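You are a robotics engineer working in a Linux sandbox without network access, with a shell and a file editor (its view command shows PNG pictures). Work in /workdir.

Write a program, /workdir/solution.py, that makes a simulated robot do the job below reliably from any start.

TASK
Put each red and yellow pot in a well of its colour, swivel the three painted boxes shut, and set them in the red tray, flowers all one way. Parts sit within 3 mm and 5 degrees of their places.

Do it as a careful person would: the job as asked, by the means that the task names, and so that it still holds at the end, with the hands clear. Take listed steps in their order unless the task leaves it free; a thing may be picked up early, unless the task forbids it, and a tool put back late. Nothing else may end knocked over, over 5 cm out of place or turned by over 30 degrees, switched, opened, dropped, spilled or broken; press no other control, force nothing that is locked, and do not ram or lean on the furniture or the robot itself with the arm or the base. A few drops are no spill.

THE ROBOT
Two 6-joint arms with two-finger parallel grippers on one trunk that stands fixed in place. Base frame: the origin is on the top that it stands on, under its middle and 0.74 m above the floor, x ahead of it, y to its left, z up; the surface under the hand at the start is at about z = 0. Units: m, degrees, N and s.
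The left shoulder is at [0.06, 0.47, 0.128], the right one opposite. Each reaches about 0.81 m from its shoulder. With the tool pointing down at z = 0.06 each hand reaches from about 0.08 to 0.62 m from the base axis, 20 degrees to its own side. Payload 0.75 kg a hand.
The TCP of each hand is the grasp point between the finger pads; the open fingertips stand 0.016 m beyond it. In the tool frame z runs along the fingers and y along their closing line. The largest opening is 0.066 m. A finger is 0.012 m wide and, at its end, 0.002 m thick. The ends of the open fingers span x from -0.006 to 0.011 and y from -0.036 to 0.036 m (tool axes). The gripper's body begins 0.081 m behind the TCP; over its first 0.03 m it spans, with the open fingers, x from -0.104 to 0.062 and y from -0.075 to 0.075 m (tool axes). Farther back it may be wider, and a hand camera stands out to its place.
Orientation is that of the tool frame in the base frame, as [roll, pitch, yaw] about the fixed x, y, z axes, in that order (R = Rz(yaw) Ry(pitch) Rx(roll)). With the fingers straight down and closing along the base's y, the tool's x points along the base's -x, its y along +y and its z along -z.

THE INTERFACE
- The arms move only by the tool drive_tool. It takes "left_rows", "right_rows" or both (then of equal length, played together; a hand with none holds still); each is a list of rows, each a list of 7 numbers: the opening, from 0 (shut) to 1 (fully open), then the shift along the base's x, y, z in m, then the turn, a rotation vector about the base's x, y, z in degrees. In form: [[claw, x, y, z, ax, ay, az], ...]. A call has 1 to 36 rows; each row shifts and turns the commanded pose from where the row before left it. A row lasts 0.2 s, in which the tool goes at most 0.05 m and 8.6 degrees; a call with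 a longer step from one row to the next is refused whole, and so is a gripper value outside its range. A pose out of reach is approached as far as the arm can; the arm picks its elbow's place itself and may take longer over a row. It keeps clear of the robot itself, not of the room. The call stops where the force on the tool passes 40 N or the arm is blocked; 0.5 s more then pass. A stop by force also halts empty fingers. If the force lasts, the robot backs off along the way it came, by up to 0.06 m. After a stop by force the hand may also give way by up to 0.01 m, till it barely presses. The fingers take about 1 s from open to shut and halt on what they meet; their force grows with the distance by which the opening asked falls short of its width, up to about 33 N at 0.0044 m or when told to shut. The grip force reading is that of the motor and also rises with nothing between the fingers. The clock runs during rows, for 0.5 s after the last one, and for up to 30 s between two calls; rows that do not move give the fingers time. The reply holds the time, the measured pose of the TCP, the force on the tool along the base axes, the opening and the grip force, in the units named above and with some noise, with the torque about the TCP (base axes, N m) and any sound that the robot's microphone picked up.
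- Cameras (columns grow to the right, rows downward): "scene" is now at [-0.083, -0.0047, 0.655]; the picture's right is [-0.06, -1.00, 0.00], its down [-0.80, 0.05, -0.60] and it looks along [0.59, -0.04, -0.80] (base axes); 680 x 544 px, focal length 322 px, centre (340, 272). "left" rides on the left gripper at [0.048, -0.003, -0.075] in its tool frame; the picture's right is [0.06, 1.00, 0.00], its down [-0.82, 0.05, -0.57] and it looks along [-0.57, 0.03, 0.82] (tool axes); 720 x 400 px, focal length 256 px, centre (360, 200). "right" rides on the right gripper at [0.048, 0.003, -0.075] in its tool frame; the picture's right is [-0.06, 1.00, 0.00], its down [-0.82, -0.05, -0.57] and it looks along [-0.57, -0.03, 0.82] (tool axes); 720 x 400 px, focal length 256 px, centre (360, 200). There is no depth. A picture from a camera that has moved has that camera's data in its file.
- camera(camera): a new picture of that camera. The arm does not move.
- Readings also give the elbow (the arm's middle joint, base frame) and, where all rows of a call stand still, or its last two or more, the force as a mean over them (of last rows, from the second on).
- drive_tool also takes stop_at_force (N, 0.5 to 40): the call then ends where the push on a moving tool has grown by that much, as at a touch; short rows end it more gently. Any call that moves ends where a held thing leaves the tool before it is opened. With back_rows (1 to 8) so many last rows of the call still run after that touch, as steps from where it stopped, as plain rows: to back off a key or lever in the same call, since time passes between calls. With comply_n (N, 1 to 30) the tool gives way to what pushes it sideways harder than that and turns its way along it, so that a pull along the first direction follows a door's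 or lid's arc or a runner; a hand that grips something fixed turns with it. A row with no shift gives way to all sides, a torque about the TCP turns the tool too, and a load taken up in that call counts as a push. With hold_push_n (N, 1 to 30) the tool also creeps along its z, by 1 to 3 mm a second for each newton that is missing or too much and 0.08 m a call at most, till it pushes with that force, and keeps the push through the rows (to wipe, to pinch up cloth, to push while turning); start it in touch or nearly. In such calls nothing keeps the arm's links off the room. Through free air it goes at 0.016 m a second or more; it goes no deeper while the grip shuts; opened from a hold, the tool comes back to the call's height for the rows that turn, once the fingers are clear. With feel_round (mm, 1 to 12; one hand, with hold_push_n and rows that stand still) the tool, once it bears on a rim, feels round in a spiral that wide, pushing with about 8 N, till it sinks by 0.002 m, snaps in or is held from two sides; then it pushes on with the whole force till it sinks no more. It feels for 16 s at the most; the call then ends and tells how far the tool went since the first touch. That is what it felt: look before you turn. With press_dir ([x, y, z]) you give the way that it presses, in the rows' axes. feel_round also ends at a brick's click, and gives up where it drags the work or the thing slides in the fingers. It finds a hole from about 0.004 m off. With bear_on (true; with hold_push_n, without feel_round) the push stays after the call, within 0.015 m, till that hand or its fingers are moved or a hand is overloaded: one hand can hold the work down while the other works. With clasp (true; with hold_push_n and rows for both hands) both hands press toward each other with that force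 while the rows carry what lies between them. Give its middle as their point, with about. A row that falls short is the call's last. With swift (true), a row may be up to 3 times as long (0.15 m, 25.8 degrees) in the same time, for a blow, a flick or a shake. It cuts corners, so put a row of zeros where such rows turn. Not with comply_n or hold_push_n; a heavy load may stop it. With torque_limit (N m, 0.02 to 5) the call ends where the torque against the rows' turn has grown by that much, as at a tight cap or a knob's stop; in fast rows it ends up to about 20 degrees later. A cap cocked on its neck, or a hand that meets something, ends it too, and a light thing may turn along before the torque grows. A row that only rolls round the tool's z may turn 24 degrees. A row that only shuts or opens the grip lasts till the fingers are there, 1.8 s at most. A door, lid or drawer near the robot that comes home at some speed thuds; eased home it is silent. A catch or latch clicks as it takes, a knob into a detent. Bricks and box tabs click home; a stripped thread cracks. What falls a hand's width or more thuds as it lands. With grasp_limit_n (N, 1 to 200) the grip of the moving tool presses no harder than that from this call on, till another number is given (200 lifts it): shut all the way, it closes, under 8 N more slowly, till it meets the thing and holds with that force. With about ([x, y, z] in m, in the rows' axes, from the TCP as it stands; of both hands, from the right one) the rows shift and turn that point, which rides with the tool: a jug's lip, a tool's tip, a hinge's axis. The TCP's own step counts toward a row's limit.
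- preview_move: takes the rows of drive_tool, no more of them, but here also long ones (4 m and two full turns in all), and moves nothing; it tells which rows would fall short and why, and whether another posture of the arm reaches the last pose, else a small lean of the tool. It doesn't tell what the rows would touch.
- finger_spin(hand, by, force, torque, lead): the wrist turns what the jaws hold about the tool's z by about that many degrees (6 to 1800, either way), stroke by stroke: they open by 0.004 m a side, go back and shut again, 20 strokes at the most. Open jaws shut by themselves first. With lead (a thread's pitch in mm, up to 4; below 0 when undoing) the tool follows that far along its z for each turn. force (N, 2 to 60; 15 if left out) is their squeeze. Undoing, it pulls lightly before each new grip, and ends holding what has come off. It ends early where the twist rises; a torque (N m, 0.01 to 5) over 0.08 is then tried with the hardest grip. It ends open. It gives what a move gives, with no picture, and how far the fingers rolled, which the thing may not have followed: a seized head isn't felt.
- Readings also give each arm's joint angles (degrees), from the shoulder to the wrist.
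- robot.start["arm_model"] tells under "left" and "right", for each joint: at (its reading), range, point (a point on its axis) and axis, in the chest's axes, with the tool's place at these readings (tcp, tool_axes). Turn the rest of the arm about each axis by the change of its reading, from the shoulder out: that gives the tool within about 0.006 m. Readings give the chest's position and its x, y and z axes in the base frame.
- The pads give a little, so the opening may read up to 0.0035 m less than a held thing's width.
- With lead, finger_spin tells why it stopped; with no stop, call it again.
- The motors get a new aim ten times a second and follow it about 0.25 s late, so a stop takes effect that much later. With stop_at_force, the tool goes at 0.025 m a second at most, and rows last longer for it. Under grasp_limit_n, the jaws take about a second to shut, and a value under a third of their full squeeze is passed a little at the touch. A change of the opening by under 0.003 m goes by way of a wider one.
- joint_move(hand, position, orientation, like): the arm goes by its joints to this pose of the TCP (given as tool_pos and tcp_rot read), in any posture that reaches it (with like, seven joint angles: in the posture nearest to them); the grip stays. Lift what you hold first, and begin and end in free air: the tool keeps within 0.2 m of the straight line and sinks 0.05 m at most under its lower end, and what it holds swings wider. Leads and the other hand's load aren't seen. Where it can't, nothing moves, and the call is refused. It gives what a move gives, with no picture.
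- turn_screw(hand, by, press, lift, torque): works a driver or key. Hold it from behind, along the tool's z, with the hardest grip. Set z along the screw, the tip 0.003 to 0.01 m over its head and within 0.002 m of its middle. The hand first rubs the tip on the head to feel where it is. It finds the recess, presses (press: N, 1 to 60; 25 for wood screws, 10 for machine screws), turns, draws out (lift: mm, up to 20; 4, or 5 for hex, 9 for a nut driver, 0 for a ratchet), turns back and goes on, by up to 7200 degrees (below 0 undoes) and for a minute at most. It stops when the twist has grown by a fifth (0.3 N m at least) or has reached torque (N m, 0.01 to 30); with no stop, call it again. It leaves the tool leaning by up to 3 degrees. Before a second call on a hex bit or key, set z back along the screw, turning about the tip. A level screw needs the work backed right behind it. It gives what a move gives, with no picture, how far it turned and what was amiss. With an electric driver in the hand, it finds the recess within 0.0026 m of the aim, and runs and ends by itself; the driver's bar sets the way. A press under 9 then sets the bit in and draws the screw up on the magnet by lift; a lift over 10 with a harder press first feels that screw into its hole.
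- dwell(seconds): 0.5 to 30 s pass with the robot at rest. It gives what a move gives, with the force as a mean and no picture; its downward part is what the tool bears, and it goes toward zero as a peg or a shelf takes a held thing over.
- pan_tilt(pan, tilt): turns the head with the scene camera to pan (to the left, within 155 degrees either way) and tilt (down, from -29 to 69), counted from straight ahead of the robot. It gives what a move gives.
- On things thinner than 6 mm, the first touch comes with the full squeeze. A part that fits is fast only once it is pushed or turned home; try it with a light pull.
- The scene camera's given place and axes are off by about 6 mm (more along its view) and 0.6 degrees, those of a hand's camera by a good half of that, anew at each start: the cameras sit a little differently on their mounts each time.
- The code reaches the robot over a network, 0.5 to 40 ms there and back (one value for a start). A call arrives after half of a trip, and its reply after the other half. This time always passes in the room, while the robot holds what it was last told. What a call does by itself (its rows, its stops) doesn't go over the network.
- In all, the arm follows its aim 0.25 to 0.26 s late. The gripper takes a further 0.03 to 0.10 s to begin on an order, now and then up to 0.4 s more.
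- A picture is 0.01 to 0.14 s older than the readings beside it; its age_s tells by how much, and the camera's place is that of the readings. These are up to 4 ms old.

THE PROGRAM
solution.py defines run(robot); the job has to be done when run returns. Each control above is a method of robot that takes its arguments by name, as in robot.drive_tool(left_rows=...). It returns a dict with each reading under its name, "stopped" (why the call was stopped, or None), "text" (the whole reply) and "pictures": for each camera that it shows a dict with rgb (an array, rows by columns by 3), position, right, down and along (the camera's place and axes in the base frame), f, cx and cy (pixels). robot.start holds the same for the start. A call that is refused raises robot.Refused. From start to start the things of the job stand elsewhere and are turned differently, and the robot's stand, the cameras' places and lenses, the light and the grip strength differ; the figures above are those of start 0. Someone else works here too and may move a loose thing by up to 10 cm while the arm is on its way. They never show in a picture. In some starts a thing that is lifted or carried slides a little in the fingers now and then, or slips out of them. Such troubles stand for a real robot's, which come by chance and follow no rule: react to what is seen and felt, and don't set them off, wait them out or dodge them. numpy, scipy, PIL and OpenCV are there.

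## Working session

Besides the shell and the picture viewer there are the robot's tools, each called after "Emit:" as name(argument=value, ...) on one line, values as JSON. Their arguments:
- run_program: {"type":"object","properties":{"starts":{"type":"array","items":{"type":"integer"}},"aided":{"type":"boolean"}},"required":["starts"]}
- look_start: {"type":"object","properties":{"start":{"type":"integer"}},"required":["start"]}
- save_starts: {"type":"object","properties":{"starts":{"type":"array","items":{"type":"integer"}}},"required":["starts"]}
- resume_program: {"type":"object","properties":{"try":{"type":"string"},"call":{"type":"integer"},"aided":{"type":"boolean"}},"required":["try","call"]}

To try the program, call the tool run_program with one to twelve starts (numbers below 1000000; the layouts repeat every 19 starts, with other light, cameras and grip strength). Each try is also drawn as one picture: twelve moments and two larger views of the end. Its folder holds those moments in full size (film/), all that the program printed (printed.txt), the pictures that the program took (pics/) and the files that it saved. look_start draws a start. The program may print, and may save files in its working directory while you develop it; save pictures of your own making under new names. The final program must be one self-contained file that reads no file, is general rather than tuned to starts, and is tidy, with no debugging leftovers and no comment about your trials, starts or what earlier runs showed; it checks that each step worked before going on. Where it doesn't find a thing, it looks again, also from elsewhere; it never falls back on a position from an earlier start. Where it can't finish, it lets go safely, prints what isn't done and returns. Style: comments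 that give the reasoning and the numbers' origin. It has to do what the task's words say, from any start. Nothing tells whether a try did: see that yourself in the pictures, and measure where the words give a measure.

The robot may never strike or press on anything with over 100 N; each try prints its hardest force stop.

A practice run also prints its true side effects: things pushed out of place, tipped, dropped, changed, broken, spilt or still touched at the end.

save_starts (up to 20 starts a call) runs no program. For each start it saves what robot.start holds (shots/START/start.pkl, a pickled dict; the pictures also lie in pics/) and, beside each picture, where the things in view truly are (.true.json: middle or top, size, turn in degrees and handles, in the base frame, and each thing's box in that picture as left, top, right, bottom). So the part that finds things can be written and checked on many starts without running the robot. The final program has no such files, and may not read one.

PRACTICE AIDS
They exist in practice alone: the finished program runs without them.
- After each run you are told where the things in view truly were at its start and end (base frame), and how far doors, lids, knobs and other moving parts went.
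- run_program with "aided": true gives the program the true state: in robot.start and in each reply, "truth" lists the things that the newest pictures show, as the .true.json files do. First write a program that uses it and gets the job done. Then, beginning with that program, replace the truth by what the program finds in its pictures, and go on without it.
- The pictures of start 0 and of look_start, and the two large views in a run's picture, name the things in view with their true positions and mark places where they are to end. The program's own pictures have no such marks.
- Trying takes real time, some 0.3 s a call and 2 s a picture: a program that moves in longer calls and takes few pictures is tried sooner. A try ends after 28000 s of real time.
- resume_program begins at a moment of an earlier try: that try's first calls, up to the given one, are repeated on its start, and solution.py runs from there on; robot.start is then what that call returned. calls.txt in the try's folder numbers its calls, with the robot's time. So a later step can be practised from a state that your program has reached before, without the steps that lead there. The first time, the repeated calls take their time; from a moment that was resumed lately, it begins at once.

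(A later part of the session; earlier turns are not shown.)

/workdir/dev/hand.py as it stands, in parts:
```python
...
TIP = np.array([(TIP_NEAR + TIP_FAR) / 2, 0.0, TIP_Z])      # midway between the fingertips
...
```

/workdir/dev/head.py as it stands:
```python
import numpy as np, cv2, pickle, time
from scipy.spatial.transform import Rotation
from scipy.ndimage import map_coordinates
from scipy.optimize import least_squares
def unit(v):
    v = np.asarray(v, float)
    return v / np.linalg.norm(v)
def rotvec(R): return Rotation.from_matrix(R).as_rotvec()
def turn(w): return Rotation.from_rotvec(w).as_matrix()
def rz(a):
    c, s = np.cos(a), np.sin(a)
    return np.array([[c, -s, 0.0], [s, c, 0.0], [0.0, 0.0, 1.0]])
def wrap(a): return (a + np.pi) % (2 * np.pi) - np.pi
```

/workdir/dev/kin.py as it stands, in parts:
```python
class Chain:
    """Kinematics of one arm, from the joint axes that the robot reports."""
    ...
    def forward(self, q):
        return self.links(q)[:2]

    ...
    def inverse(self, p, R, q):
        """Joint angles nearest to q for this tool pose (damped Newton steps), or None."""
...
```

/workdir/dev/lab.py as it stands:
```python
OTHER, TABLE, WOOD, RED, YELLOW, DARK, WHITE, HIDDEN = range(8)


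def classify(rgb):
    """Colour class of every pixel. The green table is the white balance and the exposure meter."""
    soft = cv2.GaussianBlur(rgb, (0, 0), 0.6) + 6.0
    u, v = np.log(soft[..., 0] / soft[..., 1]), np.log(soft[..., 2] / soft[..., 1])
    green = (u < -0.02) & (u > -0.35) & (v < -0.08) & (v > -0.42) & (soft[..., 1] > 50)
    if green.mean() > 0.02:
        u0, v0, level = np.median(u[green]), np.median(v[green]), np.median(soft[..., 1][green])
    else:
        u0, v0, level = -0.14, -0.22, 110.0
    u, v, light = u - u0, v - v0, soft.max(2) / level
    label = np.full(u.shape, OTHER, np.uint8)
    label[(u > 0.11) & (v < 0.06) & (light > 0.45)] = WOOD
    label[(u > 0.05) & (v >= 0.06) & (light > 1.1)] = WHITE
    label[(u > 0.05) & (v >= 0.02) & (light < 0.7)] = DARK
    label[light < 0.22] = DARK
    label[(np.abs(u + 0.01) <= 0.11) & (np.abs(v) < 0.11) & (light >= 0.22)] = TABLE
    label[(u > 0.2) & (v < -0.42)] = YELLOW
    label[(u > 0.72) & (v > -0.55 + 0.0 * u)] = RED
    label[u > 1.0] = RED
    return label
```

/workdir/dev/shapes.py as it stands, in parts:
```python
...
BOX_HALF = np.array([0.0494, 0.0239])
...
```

```bash
cd /workdir/dev
cat > arm.py <<'E'
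DOWN = np.diag([-1.0, 1.0, -1.0])       # the tool pointing down, its camera looking toward +x
FULL_OPENING = 0.066
WRIST_LENGTH = 0.2                      # from the TCP back to the wrist's centre, in the arm model

# A joint stays put until its aim is this far away (friction over stiffness, from small test moves).
# The figures are a little low on purpose: falling short is mended by one more step, overshoot is not.
PLAY = np.radians([0.28, 0.52, 0.45, 0.08, 0.12, 0.22])


class Trouble(Exception):
    """A step did not work out; the caller lets go safely and looks at the table afresh."""


def attitude(yaw, lean=0.0):
    """Tool rotation: the camera looks toward yaw, and the fingers lean that way from the vertical."""
    return rz(yaw) @ turn([0.0, -lean, 0.0]) @ DOWN


def heading(R):
    return np.arctan2(-R[0, 1], R[1, 1])


class Arm:
    """One arm. Its poses are (point between the fingertips, tool rotation), corrected by what the camera taught."""

    def __init__(self, robot, side):
        self.robot, self.side = robot, side
        self.sign = 1.0 if side == "left" else -1.0
        self.chain = Chain(robot.start["arm_model"][side], np.array(robot.start["chest position"]))
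        self.read(robot.start)
        self.aim, self.play, self.sag = self.q.copy(), np.zeros(6), np.zeros(6)
        self.claw = self.opening
        self.load = None
        # Unknown errors of the readings: six joint zeros, then a shift and a turn in the tool's frame.
        # The task gives their effect: some millimetres and 2 to 6 degrees at the fingertips.
        self.error = np.zeros(12)
        self.doubt = np.diag(np.r_[np.radians([0.8, 0.8, 0.8, 2.5, 2.5, 3.0]), [0.002] * 3, [0.005] * 3] ** 2)

    def read(self, reply):
        rough = np.radians(np.array(reply[self.side + "_joint angles"])[[0, 1, 3, 4, 5, 6]])
        R = Rotation.from_euler("xyz", reply[self.side + "_tcp_rot"], degrees=True).as_matrix()
        self.q = rough
        self.follow(np.array(reply[self.side + "_tool_pos"]), R)
        self.opening = reply[self.side + "_opening"]

    def follow(self, p, R):
        """The tool's pose is read more finely than the joints, so they are worked out from it."""
        q = self.chain.inverse(p, R, self.q)
        if q is not None:
            self.q = q

    def pose(self, q=None):
        p, R = self.chain.forward((self.q if q is None else q) + self.error[:6])
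        return p + R @ (TIP + self.error[6:9]), R @ turn(self.error[9:])

    def solve(self, pose, near=None):
        """Joint readings for a pose, or None if it lies beyond the joints' ranges."""
        R = pose[1] @ turn(-self.error[9:])
        if near is None:
            bearing = self.polar(pose[0])[0]
            near = np.array([-self.sign * bearing, 0.3, 1.5, 0.0, 1.3, self.sign * wrap(heading(R) - bearing)])
        q = self.chain.inverse(pose[0] - R @ (TIP + self.error[6:9]), R, near + self.error[:6])
        if q is None:
            return None
        q = q - self.error[:6]
        margin = np.radians([3, 3, 10, 3, 3, 3])        # a nearly straight elbow cannot be steered finely
        return q if ((q > self.chain.range[:, 0] + margin) & (q < self.chain.range[:, 1] - margin)).all() else None

    def polar(self, point):
        d = point[:2] - self.chain.shoulder[:2]
        return np.arctan2(d[1], d[0]), np.hypot(*d)

    def at_polar(self, bearing, radius, z):
        return np.r_[self.chain.shoulder[:2] + radius * np.array([np.cos(bearing), np.sin(bearing)]), z]

    def line(self, a, b, pace):
        """Poses from a to b, one for each row, easing in and out. The wrist turns the way its range allows."""
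        yaws = [self.polar(p)[0] + wrap(heading(R) - self.polar(p)[0]) for p, R in (a, b)]
        tilts = [rotvec(rz(-yaw) @ R @ DOWN) for yaw, (_, R) in zip(yaws, (a, b))]
        turning = np.hypot(yaws[1] - yaws[0], np.linalg.norm(tilts[1] - tilts[0]))
        count = int(np.ceil(1.3 * max(np.linalg.norm(b[0] - a[0]) / pace, turning / 0.135, 0.01)))
        even = np.arange(1, count + 1) / count
        return [(a[0] + s * (b[0] - a[0]),
                 rz(yaws[0] + s * (yaws[1] - yaws[0])) @ turn(tilts[0] + s * (tilts[1] - tilts[0])) @ DOWN)
                for s in even - 0.28 * np.sin(2 * np.pi * even) / (2 * np.pi)]

    def joints(self, poses, q=None):
        path, q = [], self.q if q is None else q
        for pose in poses:
            q = self.solve(pose, q)
            if q is None:
                return None
            path.append(q)
        return path

    def rows(self, aims):
        """drive_tool rows that lead the joints' aim through these angles; a row allows 0.05 m and 8.6 degrees."""
        rows, (p, R) = [], self.chain.forward(self.aim)
        for aim in aims:
            p2, R2 = self.chain.forward(aim)
            shift, spin = p2 - p, np.degrees(rotvec(R2 @ R.T))
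            parts = int(max(np.linalg.norm(shift) / 0.049, np.linalg.norm(spin) / 8.5)) + 1
            rows += [[float(v) for v in np.r_[min(self.claw / FULL_OPENING, 1.0), shift / parts, spin / parts]]] * parts
            p, R = p2, R2
        return rows

    def send(self, rows, **options):
        for first in range(0, len(rows), 36):
            reply = self.robot.drive_tool(**{self.side + "_rows": rows[first:first + 36]}, **options)
            self.read(reply)
            if reply["stopped"] or "out of reach" in reply["text"]:
                # The command ended somewhere unknown; it is close to where the arm is.
                self.aim, self.play = self.q + self.sag, np.zeros(6)
                raise Trouble("the %s arm was stopped: %s" % (self.side, reply["stopped"] or "out of reach"))

    def drive(self, poses, free=True):
        """Go through the poses. Every joint's aim leads by its play, and is centred again at the end,
        so that the arm does not creep. A free move also shows how far the joints sag."""
        path = self.joints(poses)
        if path is None:
            raise Trouble("the %s arm cannot reach a pose" % self.side)
        aims, last, lead = [], self.q, np.zeros(6)
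        for q in path:
            moved = np.abs(q - last) > np.radians(0.03)
            lead = np.where(moved, PLAY * np.sign(q - last), lead)
            last = np.where(moved, q, last)
            aims.append(last + self.sag + lead)
        aims += [aims[-1]] * HOLD + [last + self.sag]
        rows = self.rows(aims)
        self.aim = aims[-1]
        self.send(rows)
        if free:
            self.sag = self.sag + SAGGAIN * (last - self.q)

    def go(self, pose, pace=0.03, within=None):
        """Straight to a pose; with a tolerance, correct up to three times."""
        self.drive(self.line(self.pose(), pose, pace))
        for _ in range(3 if within else 0):
            if self.off(pose) < within:
                break
            self.drive([pose])

    def off(self, pose):
        """Distance from a pose; a turn counts by what it does at a box's end."""
        p, R = self.pose()
        return max(np.linalg.norm(p - pose[0]), BOX_HALF[0] * np.linalg.norm(rotvec(R @ pose[1].T)))
E
cat head.py kin.py lab.py shapes.py view.py hand.py arm.py > ../solution.py; cat >> ../solution.py <<'E'
HOLD=2; SAGGAIN=1.0
def run(robot):
    global HOLD
    np.set_printoptions(precision=2,suppress=True,linewidth=170)
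    L,R=Arm(robot,'left'),Arm(robot,'right'); out=open('out.txt','w'); rng=np.random.default_rng(1)
    def pic(c,n):
        r=robot.camera(camera=c); pickle.dump(r['pictures'][c],open(n+'.pkl','wb')); cv2.imwrite(n+'.png',r['pictures'][c]['rgb'][...,::-1])
    A=np.array
    L.go((A([.26,.47,.25]),attitude(0))); R.go((A([.26,-.47,.27]),attitude(0)))
    robot.pan_tilt(pan=0,tilt=53); pic('scene','park')
    for HOLD in (0,1,3):
      for a,c in ((L,A([.3,.1,.09])),(R,A([.25,-.25,.1]))):
        E=[]
        a.go((c,attitude(-a.sign*.7)))
        for k in range(8):
            big=k%2==0
            p=a.pose()[0]+rng.uniform(-1,1,3)*(.002 if not big else .012)+([0,0,.03*(1 if k%4==0 else -1)] if big else 0); T=(p,attitude(-a.sign*.7+rng.uniform(-1,1)*(.1 if big else .02)))
            e=[]
            for i in range(3):
                if i==0: a.go(T,0.015)
                else: a.drive([T])
                e+=[np.linalg.norm(a.pose()[0]-p)*1000,np.degrees(np.linalg.norm(rotvec(a.pose()[1]@T[1].T)))]
            p0=a.pose()[0]; a.read(robot.dwell(seconds=1.0)); E.append(e+[np.linalg.norm(a.pose()[0]-p0)*1000])
        E=A(E); print(HOLD,a.side,'big',E[::2].mean(0),'small',E[1::2].mean(0),'sag',np.degrees(a.sag),file=out)
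      
    HOLD=1
    L.go((A([.28,.20,.16]),attitude(-np.pi/2+0.0,np.radians(35))))
    for i,y in enumerate((0,90,170)):
        R.go((A([.28,-.14,.10]),attitude(np.radians(y)))); pic('left','g%d'%i)
    R.go((A([.26,-.3,.27]),attitude(1.5)));R.go((A([.26,-.47,.27]),attitude(0)))
    L.go((A([.2,.2,.16]),attitude(np.radians(-135),np.radians(25)))); pic('left','g3')
    L.go((A([.3,.25,.25]),attitude(np.radians(-45),0)));L.go((A([.26,.47,.25]),attitude(0)))
    R.go((A([.3,-.3,.2]),attitude(np.radians(-70),np.radians(15)))); pic('right','g4')
    R.go((A([.42,-.35,.2]),attitude(np.radians(55),np.radians(15)))); pic('right','g5')
    out.close()
E
```

```text
(no output)
```

Emit:
run_program(starts=[9])

```text
start 9: the program ran to its end; ended at 316 s after 219 calls; force stops 0; side effects: none; picture: runs/006_start9/film.png
truly, at the start (base frame, m): red gift tray middle [0.342, 0.094, 0.008], turned -74.0 degrees; painted pine box middle [0.323, 0.367, 0.013], turned 14.0 degrees; yellow pot middle [0.205, 0.097, 0.009], turned 23.0 degrees; red pot middle [0.275, -0.158, 0.009], turned -78.0 degrees; painted pine box middle [0.136, 0.226, 0.013], turned 148.0 degrees; yellow pot middle [0.233, -0.078, 0.009], turned -17.0 degrees; red pot middle [0.363, -0.125, 0.009], turned 148.0 degrees; painted pine box middle [0.489, -0.042, 0.013], turned 75.0 degrees; yellow pot middle [0.443, -0.142, 0.009], turned 129.0 degrees; red pot middle [0.061, -0.133, 0.009], turned -160.0 degrees; painted swivel lid middle [0.209, 0.177, 0.03], turned to 130.0 degrees (shut 0.0, open 135.0); painted swivel lid middle [0.237, 0.348, 0.03], turned to 130.0 degrees (shut 0.0, open 135.0); painted swivel lid middle [0.463, -0.126, 0.03], turned to 130.0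 degrees (shut 0.0, open 135.0); brass top nut middle [0.298, -0.28, 0.023], turned -90.0 degrees; gift set leaflet middle [0.635, 0.17, 0.133], turned -90.0 degrees; green bead middle [0.293, -0.355, 0.028], turned -90.0 degrees
truly, at the end (base frame, m): red gift tray middle [0.342, 0.094, 0.008], turned -74.0 degrees; painted pine box middle [0.323, 0.367, 0.013], turned 14.0 degrees; yellow pot middle [0.205, 0.097, 0.009], turned 23.0 degrees; red pot middle [0.275, -0.158, 0.009], turned -78.0 degrees; painted pine box middle [0.136, 0.226, 0.013], turned 148.0 degrees; yellow pot middle [0.233, -0.078, 0.009], turned -17.0 degrees; red pot middle [0.363, -0.125, 0.009], turned 148.0 degrees; painted pine box middle [0.489, -0.042, 0.013], turned 75.0 degrees; yellow pot middle [0.443, -0.142, 0.009], turned 129.0 degrees; red pot middle [0.061, -0.133, 0.009], turned -160.0 degrees; short lamp arm middle [0.388, -0.365, 0.012], turned -88.0 degrees; long lamp arm middle [0.463, -0.375, 0.012], turned -88.0 degrees; green bead middle [0.293, -0.355, 0.028], turned -90.0 degrees; brass top nut middle [0.298, -0.28, 0.023], turned -90.0 degrees; red bead middle [0.293, -0.435, 0.02], turned -90.0 degrees; painted swivel lid middle [0.237, 0.348, 0.03], turned to 130.0 degrees (shut 0.0, open 135.0)
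truly, parts that move: painted swivel lid turns from 0 (shut) to 135 (open) degrees: 130 at the start, 130 to 130 on the way, 130 at the end; painted swivel lid turns from 0 (shut) to 135 (open) degrees: 130 at the start, 130 to 130 on the way, 130 at the end; painted swivel lid turns from 0 (shut) to 135 (open) degrees: 130 at the start, 130 to 130 on the way, 130 at the end; painted swivel lid turns from 0 (shut) to 135 (open) degrees: 130 at the start, 130 to 130 on the way, 130 at the end
```

```bash
cd /workdir; ls; ls dev; cat runs/006_start9/out.txt; ls runs/006_start9
```

```text
dev
pics
runs
shots
solution.py
start0
v
arm.py
col.py
exp_base.py
fric.py
hand.py
head.py
kin.py
lab.py
labshow.py
lib.py
shapes.py
t_cal.py
t_cal0.py
t_dims.py
t_fit.py
t_mount.py
tips.py
view.py
0 left big [2.91 0.41 1.32 0.34 1.4  0.34 0.28] small [2.33 0.49 2.74 0.35 1.88 0.45 0.39] sag [ 0.44 -0.37 -0.73 -0.81 -0.09  0.79]
0 right big [1.85 0.36 1.25 0.29 1.01 0.29 0.15] small [2.03 0.57 1.13 0.35 1.27 0.34 0.25] sag [ 0.85  0.78 -0.2  -1.17 -0.97  1.19]
1 left big [1.9  0.31 1.13 0.21 1.6  0.26 0.18] small [1.44 0.31 1.19 0.26 1.11 0.29 0.24] sag [ 0.33  0.27 -1.02 -0.61  0.14  0.61]
1 right big [1.61 0.28 1.31 0.34 1.02 0.26 0.3 ] small [1.15 0.34 1.47 0.31 1.66 0.42 0.27] sag [ 0.66  0.85 -0.19 -1.11 -0.83  0.88]
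3 left big [0.95 0.31 1.5  0.24 1.21 0.31 0.2 ] small [1.46 0.24 1.17 0.24 1.27 0.27 0.16] sag [ 0.33  0.29 -0.94 -0.81  0.03  0.72]
3 right big [1.5  0.29 1.07 0.33 1.08 0.34 0.08] small [1.4  0.32 2.56 0.28 2.13 0.32 0.34] sag [ 0.64  0.71  0.25 -1.09 -0.76  1.  ]
calls.txt
film
film.png
g0.pkl
g0.png
g1.pkl
g1.png
g2.pkl
g2.png
g3.pkl
g3.png
g4.pkl
g4.png
g5.pkl
g5.png
out.txt
park.pkl
park.png
pics
printed.txt
solution.py
```

```bash
cd /workdir/dev; cat head.py kin.py lab.py shapes.py
```

```text
import numpy as np, cv2, pickle, time
from scipy.spatial.transform import Rotation
from scipy.ndimage import map_coordinates
from scipy.optimize import least_squares
def unit(v):
    v = np.asarray(v, float)
    return v / np.linalg.norm(v)
def rotvec(R): return Rotation.from_matrix(R).as_rotvec()
def turn(w): return Rotation.from_rotvec(w).as_matrix()
def rz(a):
    c, s = np.cos(a), np.sin(a)
    return np.array([[c, -s, 0.0], [s, c, 0.0], [0.0, 0.0, 1.0]])
def wrap(a): return (a + np.pi) % (2 * np.pi) - np.pi
class Chain:
    """Kinematics of one arm, from the joint axes that the robot reports."""

    def __init__(self, model, chest):
        real = [0, 1, 3, 4, 5, 6]                       # the third of the seven joints is a dummy
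        self.at = np.radians(np.array(model["at"])[real])
        self.range = np.radians(np.array(model["range"])[real])
        self.points = np.array(model["point"])[real] + chest
        self.axes = np.array([unit(model["axis"][i]) for i in real])
        self.tcp = np.array(model["tcp"]) + chest
        self.tool = Rotation.from_matrix(np.array(model["tool_axes"]).T).as_matrix()
        self.shoulder = self.points[1]

    def links(self, q):
        """Tool position and rotation, and every joint's point and axis, at joint angles q."""
        turns = Rotation.from_rotvec(self.axes * (q - self.at)[:, None]).as_matrix()
        R, t, points, axes = np.eye(3), np.zeros(3), [], []
        for turn, point, axis in zip(turns, self.points, self.axes):
            points.append(R @ point + t)
            axes.append(R @ axis)
            t = t + R @ (point - turn @ point)
            R = R @ turn
        return R @ self.tcp + t, R @ self.tool, np.array(points), np.array(axes)

    def forward(self, q):
        return self.links(q)[:2]

    def jacobian(self, q):
        p, _, points, axes = self.links(q)
        return np.vstack([np.cross(axes, p - points).T, axes.T])

    def inverse(self, p, R, q):
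        """Joint angles nearest to q for this tool pose (damped Newton steps), or None."""
        q = np.array(q, float)
        for _ in range(40):
            at, turned, points, axes = self.links(q)
            miss = np.r_[p - at, rotvec(R @ turned.T)]
            if np.abs(miss).max() < 2e-6:
                return q
            J = np.vstack([np.cross(axes, at - points).T, axes.T])
            step = np.linalg.solve(J.T @ J + 1e-6 * np.eye(6), J.T @ miss)
            q += step * min(1.0, 0.5 / np.abs(step).max())
        return None
OTHER, TABLE, WOOD, RED, YELLOW, DARK, WHITE, HIDDEN = range(8)


def classify(rgb):
    """Colour class of every pixel. The green table is the white balance and the exposure meter."""
    soft = cv2.GaussianBlur(rgb, (0, 0), 0.6) + 6.0
    u, v = np.log(soft[..., 0] / soft[..., 1]), np.log(soft[..., 2] / soft[..., 1])
    green = (u < -0.02) & (u > -0.35) & (v < -0.08) & (v > -0.42) & (soft[..., 1] > 50)
    if green.mean() > 0.02:
        u0, v0, level = np.median(u[green]), np.median(v[green]), np.median(soft[..., 1][green])
    else:
        u0, v0, level = -0.14, -0.22, 110.0
    u, v, light = u - u0, v - v0, soft.max(2) / level
    label = np.full(u.shape, OTHER, np.uint8)
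    label[(u > 0.11) & (v < 0.06) & (light > 0.45)] = WOOD
    label[(u > 0.05) & (v >= 0.06) & (light > 1.1)] = WHITE
    label[(u > 0.05) & (v >= 0.02) & (light < 0.7)] = DARK
    label[light < 0.22] = DARK
    label[(np.abs(u + 0.01) <= 0.11) & (np.abs(v) < 0.11) & (light >= 0.22)] = TABLE
    label[(u > 0.2) & (v < -0.42)] = YELLOW
    label[(u > 0.72) & (v > -0.55 + 0.0 * u)] = RED
    label[u > 1.0] = RED
    return label
# Dimensions of the parts in metres, measured in close pictures. A box's x runs from its yellow
# well to its red one; the lid opens counter-clockwise about the pivot, and its flower ends up at +x.
BOX_HALF = np.array([0.0494, 0.0239])
BOX_TOP, LID_TOP = 0.0263, 0.0327
PIVOT = np.array([-0.0451, -0.0194, 0.0])
LID_OPEN = np.radians(130.0)
FLOWER = np.array([0.024, 0.0, LID_TOP])
WELL_X = {RED: 0.0229, YELLOW: -0.0229}
WELL_R, RING_R, WELL_FLOOR = 0.0198, 0.0221, 0.005
POT_R, POT_H, MOUTH_R, RIM_R = 0.0165, 0.017, 0.010, 0.013
TRAY_HALF = np.array([0.066, 0.108])               # x along the pockets, y across them
TRAY_TOP, POCKET_FLOOR = 0.016, 0.004
POCKET_HALF = np.array([0.0507, 0.0253])
POCKET_Y = (-0.068, 0.0, 0.068)
STRIPE_X, STRIPE_HALF = 0.0591, np.array([0.0012, 0.100])


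def ring(radius, z, count, x=0.0):
    a = np.arange(count) * 2 * np.pi / count
    return np.c_[x + radius * np.cos(a), radius * np.sin(a), np.full(count, z)]


def rectangle(half, z, centre=(0.0, 0.0), corner=0.0):
    """Counter-clockwise corner points; rounded corners get three points each."""
    points = []
    for k, sign in enumerate([(1, 1), (-1, 1), (-1, -1), (1, -1)]):
        for a in (np.pi / 2 * (k + np.array([0.0, 0.5, 1.0])) if corner else [0.0]):
            points.append(centre + sign * (half - corner) + corner * np.array([np.cos(a), np.sin(a)]))
    return np.c_[points, np.full(len(points), z)]


def prism(half, low, high, corner=0.0):
    return np.vstack([rectangle(half, low, corner=corner), rectangle(half, high, corner=corner)])


def along(polygon, spacing):
    """Points spread along a closed polygon, and the polygon's direction at each."""
    points, directions = [], []
    for a, b in zip(polygon, np.roll(polygon, -1, 0)):
        count = int(round(np.linalg.norm(b - a) / spacing))
        if count:
            points.append(a + (b - a) * ((np.arange(count) + 0.5) / count)[:, None])
            directions.append(np.tile(unit(b - a), (count, 1)))
    if not points:
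        return np.zeros((0, 3)), np.zeros((0, 3))
    return np.vstack(points), np.vstack(directions)


def swivel(points, lid):
    """Points of the shut lid, carried round the pivot to the opening angle."""
    return (points - PIVOT) @ rz(lid).T + PIVOT


BODY = prism(BOX_HALF, 0.0, BOX_TOP)
LID = prism(BOX_HALF + 0.0003, BOX_TOP + 0.0003, LID_TOP, corner=0.004)
TRAY = prism(TRAY_HALF, 0.0, TRAY_TOP)
POT = np.vstack([ring(r, z, 40) for r, z in
                 [(0.012, 0.0), (0.015, 0.003), (0.0163, 0.006), (POT_R, 0.0085), (0.0163, 0.011), (0.015, 0.0145), (RIM_R, POT_H)]])
```

```bash
cd /workdir/dev; cat view.py hand.py
```

```text
class View:
    """A picture, its colour classes, and the camera's place and axes (rows: right, down, along)."""

    def __init__(self, picture, place=None, axes=None):
        self.rgb = picture["rgb"].astype(np.float32)
        self.label = classify(self.rgb)
        self.f, self.centre = picture["f"], np.array([picture["cx"] - 0.5, picture["cy"] - 0.5])
        self.place = np.array(picture["position"], float) if place is None else place
        if axes is None:
            axes = Rotation.from_matrix([picture["right"], picture["down"], picture["along"]]).as_matrix()
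        self.axes = axes

    def pixel(self, seen):
        """Pixels of points given in the camera's frame."""
        return self.centre + self.f * seen[..., :2] / np.maximum(seen[..., 2:], 0.005)

    def project(self, points):
        return self.pixel((points - self.place) @ self.axes.T)

    def lift(self, pixels, z):
        """Where the rays through these pixels meet the level z."""
        rays = np.c_[(np.atleast_2d(pixels) - self.centre) / self.f, np.ones(len(np.atleast_2d(pixels)))] @ self.axes
        return self.place + rays * ((z - self.place[2]) / np.minimum(rays[:, 2], -1e-3))[:, None]

    def labels(self, pixels):
        rows, cols = self.label.shape
        u, v = np.rint(pixels[..., 0]).astype(int), np.rint(pixels[..., 1]).astype(int)
        inside = (u >= 0) & (u < cols) & (v >= 0) & (v < rows)
        return np.where(inside, self.label[np.clip(v, 0, rows - 1), np.clip(u, 0, cols - 1)], HIDDEN)

    def hide(self, polygon, margin=0):
        mask = np.zeros(self.label.shape, np.uint8)
        corners = np.rint(np.clip(polygon, -5000, 5000)).astype(np.int32)
        cv2.fillPoly(mask, [corners], 1)
        if margin:
            cv2.polylines(mask, [corners], True, 1, 2 * margin + 1)
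        self.label[mask > 0] = HIDDEN


def hull(pixels):
    """Indices of the outline of a convex body, counter-clockwise as the picture shows it."""
    return cv2.convexHull(pixels.astype(np.float32), clockwise=True, returnPoints=False).ravel()


def within(polygon, pixels, margin=0.0):
    """Which pixels lie in a convex outline (as hull orders it), widened by the margin."""
    side = np.roll(polygon, -1, 0) - polygon
    outward = np.c_[-side[:, 1], side[:, 0]] / (np.linalg.norm(side, axis=1)[:, None] + 1e-9)
    return (pixels @ outward.T - (polygon * outward).sum(1) < margin).all(1)


def among(labels, classes):
    table = np.zeros(8, bool)
    table[list(classes)] = True
    return table[labels]


# Kinds of edges: (classes just inside, classes just outside, colour weights of which the inside has more).
PALE = (WOOD, WHITE)
VISIBLE = (OTHER, TABLE, WOOD, RED, YELLOW, DARK, WHITE)
EDGES = {
    "wood": (PALE, (TABLE, RED, DARK, OTHER), None),
    "tray": ((RED,), (TABLE, DARK, OTHER), None),
    "pocket": ((RED, DARK), (RED,), (-1.0, 0.0, 0.0)),
    "stripe": (VISIBLE, (RED,), (0.0, 1.0, 0.0)),
    ("ring", RED): (PALE + (RED,), PALE + (YELLOW,), (1.0, -1.0, 0.0)),
    ("ring", YELLOW): (PALE + (YELLOW,), PALE + (RED,), (0.0, 1.0, -1.0)),
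    ("well", RED): (VISIBLE, PALE + (RED,), (-1.0, 1.0, 0.0)),
    ("well", YELLOW): (VISIBLE, PALE + (YELLOW,), (0.0, -1.0, 1.0)),
    ("pot", RED): ((RED,), (TABLE, DARK, OTHER) + PALE, None),
    ("pot", YELLOW): ((YELLOW,), (TABLE, DARK, OTHER, RED) + PALE, None),
    ("mouth", RED): ((RED, DARK, OTHER), (RED,) + PALE, (-1.0, 0.0, 0.0)),
    ("mouth", YELLOW): ((YELLOW, DARK, OTHER, RED), (YELLOW,) + PALE, (-1.0, -1.0, 0.0)),
}


def find_edges(view, pixels, normals, kind, reach):
    """Offsets (px, along the normals) of the nearest fitting edges; NaN where there is none."""
    inner, outer, weights = EDGES[kind]
    s = np.arange(-reach - 2.5, reach + 2.51, 0.5)
    at = pixels[:, None] + normals[:, None] * s[:, None]
    colour = cv2.remap(view.rgb, at[..., 0].astype(np.float32), at[..., 1].astype(np.float32), cv2.INTER_LINEAR)
    label = view.labels(at)
    step = colour[:, 3:-7] - colour[:, 7:-3]            # across two pixels
    strength = np.linalg.norm(step, axis=2) if weights is None else step @ np.array(weights)
    gap = 5 if weights is None else 2                   # mixed colours reach 2.5 px; painted lines are thinner than that
    count = len(s) - 10
    valid = among(label[:, 5 - gap:5 - gap + count], inner) & among(label[:, 5 + gap:5 + gap + count], outer)
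    peak = np.zeros_like(valid)
    peak[:, 1:-1] = (strength[:, 1:-1] >= strength[:, :-2]) & (strength[:, 1:-1] > strength[:, 2:])
    merit = np.where(valid & peak & (strength > 10), np.sqrt(np.abs(strength)) * np.exp(-(s[5:-5] / reach) ** 2), 0.0)
    k = np.clip(merit.argmax(1), 1, count - 2)
    i = np.arange(len(k))
    a, b, c = strength[i, k - 1], strength[i, k], strength[i, k + 1]
    offset = s[5:-5][k] + 0.25 * (a - c) / np.minimum(a - 2 * b + c, -1e-6)
    return np.where(merit[i, k] > 0, offset, np.nan)


def outline(view, solid, seen, spacing):
    order = hull(view.pixel(seen))
    return along(solid[order], spacing), view.pixel(seen[order])


def box_edges(view, R, t, lid):
    """Groups of (kind, points, directions, on the lid) that the camera can see of a box."""
    def pixels(points, on_lid=False):
        return view.pixel((swivel(points, lid) if on_lid else points) @ R.T + t)

    (points, ways), body = outline(view, BODY, BODY @ R.T + t, 0.003)
    (lid_points, lid_ways), cover = outline(view, LID, swivel(LID, lid) @ R.T + t, 0.003)
    keep = ~within(cover, pixels(points), 0.0 if lid < 0.1 else 2.0)
    groups = [("wood", points[keep], ways[keep], False)]
    keep = ~within(body, pixels(lid_points, True), 0.0 if lid < 0.1 else 2.0)
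    groups.append(("wood", lid_points[keep], lid_ways[keep], True))
    for colour, x in WELL_X.items():
        for name, radius in (("ring", RING_R), ("well", WELL_R)):
            points, ways = along(ring(radius, BOX_TOP, 36, x), 0.0035)
            keep = ~within(cover, pixels(points), 3.0)
            groups.append(((name, colour), points[keep], ways[keep], False))
    return groups


def tray_edges(view, R, t, lid):
    groups = [("tray", *outline(view, TRAY, TRAY @ R.T + t, 0.004)[0], False)]
    groups += [("pocket", *along(rectangle(POCKET_HALF, TRAY_TOP, (0.0, y)), 0.006), False) for y in POCKET_Y]
    groups += [("stripe", *along(rectangle(STRIPE_HALF, TRAY_TOP, (x, 0.0)), 0.008), False) for x in (-STRIPE_X, STRIPE_X)]
    return groups


def pot_edges(colour):
    def edges(view, R, t, lid):
        return [(("pot", colour), *outline(view, POT, POT @ R.T + t, 0.0025)[0], False),
                (("mouth", colour), *along(ring(MOUTH_R, POT_H, 24), 0.0026), False)]
    return edges


class Fit:
    """Slides a shape's edges onto the picture's. pose(x) gives the shape's (R, t, lid) in the camera's frame."""

    def __init__(self, view, edges, pose, guess, spread, reaches=(10, 6, 4, 2.5, 2)):
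        guess, spread = np.array(guess, float), np.array(spread, float)
        self.x, self.found, self.share, self.sigma = guess.copy(), 0, 0.0, spread
        self.information = np.diag(spread ** -2.0)
        for reach in reaches:
            if not self.match(view, edges, pose, reach):
                self.found, self.share = 0, 0.0
                return
            for _ in range(3):
                miss = self.miss(view, pose, self.x)
                J = np.array([self.miss(view, pose, self.x + 1e-5 * e) - miss for e in np.eye(len(guess))]).T / 1e-5
                # Cauchy weights shed wrong edges. Neighbouring edge points err together, by about
                # 0.4 px, so every 5 count as one.
                weight = 1 / (1 + (miss / (0.3 * reach)) ** 2) / (5 * 0.4 ** 2)
                self.information = J.T @ (J * weight[:, None]) + np.diag(spread ** -2.0)
                self.x -= np.linalg.solve(self.information, J.T @ (weight * miss) + (self.x - guess) / spread ** 2)
        self.residual = self.miss(view, pose, self.x)
        self.found = int((np.abs(self.residual) < 1.0).sum())
        self.share = self.found / self.sought
        self.sigma = np.sqrt(np.diag(np.linalg.inv(self.information)))

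    def match(self, view, edges, pose, reach):
        R, t, lid = pose(self.x)
        rows, self.sought, self.kinds = [], 0, []
        for kind, points, ways, on_lid in edges(view, R, t, lid):
            if not len(points):
                continue
            a, b = (view.pixel((swivel(p, lid) if on_lid else p) @ R.T + t) for p in (points, points + 1e-4 * ways))
            way = (b - a) / (np.linalg.norm(b - a, axis=1)[:, None] + 1e-12)
            normals = np.c_[-way[:, 1], way[:, 0]]
            open_ = (view.labels(a + 3 * normals) != HIDDEN) & (view.labels(a - 3 * normals) != HIDDEN)
            offset = find_edges(view, a, normals, kind, reach)
            good = open_ & np.isfinite(offset)
            self.sought += int(open_.sum())
            self.kinds += [kind] * int(good.sum())
            rows.append(np.c_[points, np.full(len(a), on_lid), a + normals * offset[:, None], normals][good])
        self.rows = np.vstack(rows) if rows else np.zeros((0, 8))
        return len(self.rows) >= 8

    def miss(self, view, pose, x):
        R, t, lid = pose(x)
        points = np.where(self.rows[:, 3:4] > 0, swivel(self.rows[:, :3], lid), self.rows[:, :3])
        return ((view.pixel(points @ R.T + t) - self.rows[:, 4:6]) * self.rows[:, 6:8]).sum(1)


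def reward(**values):
    names = dict(other=OTHER, table=TABLE, wood=WOOD, red=RED, yellow=YELLOW, dark=DARK, white=WHITE)
    table = np.zeros(8, np.float32)
    for name, value in values.items():
        table[names[name]] = value
    return table


def surround(half, top, gap, spacing):
    """Pairs of points beside a block, at its foot and its top: from any side one of a pair is in view."""
    points = along(rectangle(half + gap, 0.0), spacing)[0]
    return np.stack([points, points + [0, 0, top]], 1)


def box_probes(lid):
    """Groups of (points, reward of each colour class there, weight) by which a box is recognised."""
    def clear(points, lid_too):
        flat = points.reshape(len(points), -1)[:, :3]
        local = swivel(flat, -lid) if lid_too else flat
        return (np.abs(local[:, :2]) > BOX_HALF + 0.003).any(1)

    wood = reward(wood=1, white=0.6, yellow=0.3, table=-1, red=-0.5)
    beside = reward(wood=-1, white=-0.3, table=1, red=0.6, yellow=0.3, other=0.3, dark=0.2)
    rim = along(rectangle(BOX_HALF - 0.003, BOX_TOP), 0.012)[0]
    cover = np.vstack([along(rectangle(BOX_HALF - 0.003, LID_TOP), 0.012)[0], ring(0.012, LID_TOP, 6, -0.02)])
    around, around_lid = surround(BOX_HALF, BOX_TOP, 0.005, 0.012), surround(BOX_HALF, LID_TOP, 0.005, 0.012)
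    around_lid[:, 0, 2] = BOX_TOP if lid > 0.5 else 0.0
    around_lid = swivel(around_lid, lid)
    outside = np.vstack([around[clear(around, True)], around_lid[clear(around_lid, False)]])
    groups = [(np.vstack([rim, swivel(cover, lid)])[:, None], wood, 1.0), (outside, beside, 1.0),
              (swivel(ring(0.0065, 0.0, 8) + FLOWER, lid)[:, None], reward(red=1, wood=0.2, white=0.1, table=-1), 0.25)]
    for colour, x in WELL_X.items():
        well = np.vstack([ring(0.012, BOX_TOP, 8, x), ring(0.004, BOX_TOP, 3, x)])
        if clear(well, True).all():
            paint = dict(red=1, yellow=-1) if colour == RED else dict(red=-1, yellow=1)
            groups.append((well[:, None], reward(wood=0.3, other=0.3, white=0.2, table=-1, **paint), 0.25))
    return groups


def tray_probes():
    return [(along(rectangle(TRAY_HALF - 0.003, TRAY_TOP), 0.012)[0][:, None], reward(red=1, table=-1, white=-0.5), 1.0),
            (surround(TRAY_HALF, TRAY_TOP, 0.005, 0.012), reward(red=-1, table=1, wood=0.5, other=0.5, dark=0.2), 1.0)]


def pot_probes(colour):
    name, other = ("red", "yellow") if colour == RED else ("yellow", "red")
    inside = np.vstack([ring(0.013, POT_H / 2, 14), ring(0.006, POT_H / 2, 6)])
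    outside = np.stack([ring(0.0205, 0.002, 20), ring(0.0205, POT_H - 0.002, 20)], 1)
    return [(inside[:, None], reward(table=-1, white=-0.3, **{name: 1, other: -1}), 1.0),
            (outside, reward(table=1, wood=0.4, other=0.5, dark=0.3, **{name: -1, other: 0.5}), 1.0)]


def rate(view, probes, spots, yaw):
    """How well the picture shows the probed shape at each of the spots (n, 3): 1 at best, 0 if unseen."""
    total = np.zeros(len(spots))
    middles = (spots - view.place) @ view.axes.T
    for points, table, weight in probes:
        offsets = points @ (view.axes @ rz(yaw)).T
        total += weight * table[view.labels(view.pixel(middles[:, None, None] + offsets))].max(2).mean(1)
    return total / sum(weight for _, _, weight in probes)


def search(view, probes, spots, yaws):
    """For every spot the best rating and the yaw that gives it."""
    ratings = np.array([rate(view, probes, spots, yaw) for yaw in yaws])
    return ratings.max(0), np.asarray(yaws)[ratings.argmax(0)]


def grid(centre, radius, spacing, z=0.0):
    steps = np.arange(-int(radius / spacing), int(radius / spacing) + 1) * spacing
    offsets = np.stack(np.meshgrid(steps, steps), -1).reshape(-1, 2)
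    offsets = offsets[np.linalg.norm(offsets, axis=1) <= radius + 1e-9]
    return np.c_[offsets + centre[:2], np.full(len(offsets), z)]
# The fingers in the tool's frame, measured in the hand cameras' pictures: their ends, and how
# their edges run per metre of height above the end.
TIP_Z, TIP_NEAR, TIP_FAR, TIP_THICK = 0.016, 0.0088, -0.0017, 0.002
TIP = np.array([(TIP_NEAR + TIP_FAR) / 2, 0.0, TIP_Z])      # midway between the fingertips
OUTER_EDGE, INNER_EDGE = np.array([0.21, 0.42, -1.0]), np.array([-0.365, 0.10, -1.0])


def finger_outline(opening, side):
    """One finger's contour as its camera sees it, from the knuckle round the tip and back."""
    near, far = np.array([TIP_NEAR, opening / 2, TIP_Z]), np.array([TIP_FAR, opening / 2, TIP_Z])
    knuckle = near + [0, 0.0005, 0] + 0.054 * OUTER_EDGE
    points = [knuckle + [0, 0.08, 0], knuckle, near + [0, 0.0005, 0], near, far, far + 0.085 * INNER_EDGE,
              far + 0.085 * INNER_EDGE + [0, 0.2, 0]]
    return np.array(points) * [1, side, 1]


def locate_mount(view, place, axes, opening):
    """The hand camera's true place in the tool's frame, from the open fingertips in its picture."""
    light = cv2.GaussianBlur(view.rgb.max(2), (0, 0), 0.7)
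    points, normals = [], []
    for side in (-1, 1):
        _, knuckle, outer, near, far, root, _ = finger_outline(opening, side)
        for a, b in ((outer + 0.25 * (knuckle - outer), outer), (near, far), (far, far + 0.15 * (root - far))):
            line = a + (b - a) * np.linspace(0.1, 0.9, 12)[:, None]
            way = unit(np.diff(view.pixel((np.array([a, b]) - place) @ axes.T), axis=0)[0])
            points.append(line)
            normals.append(np.tile(side * np.array([-way[1], way[0]]), (12, 1)))
    points, normals = np.vstack(points), np.vstack(normals)

    def contrast(shifts, gap):
        at = view.pixel((points - place - shifts[:, None]) @ axes.T)
        outside, inside = (map_coordinates(light, (at + s * gap * normals)[..., ::-1].transpose(2, 0, 1), order=1)
                           for s in (1, -1))
        return np.tanh(np.log((outside + 5) / (inside + 5)) / 1.5).mean(1)

    best = np.zeros(3)
    for radius, gap in ((0.012, 3.0), (0.002, 1.2), (0.0004, 0.8)):     # the mount is off by a few millimetres
        steps = np.linspace(-radius, radius, 17)
        shifts = best + np.stack(np.meshgrid(steps, steps, steps), -1).reshape(-1, 3)
        ratings = contrast(shifts, gap)
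        best = shifts[ratings.argmax()]
    return place + best, ratings.max()
```

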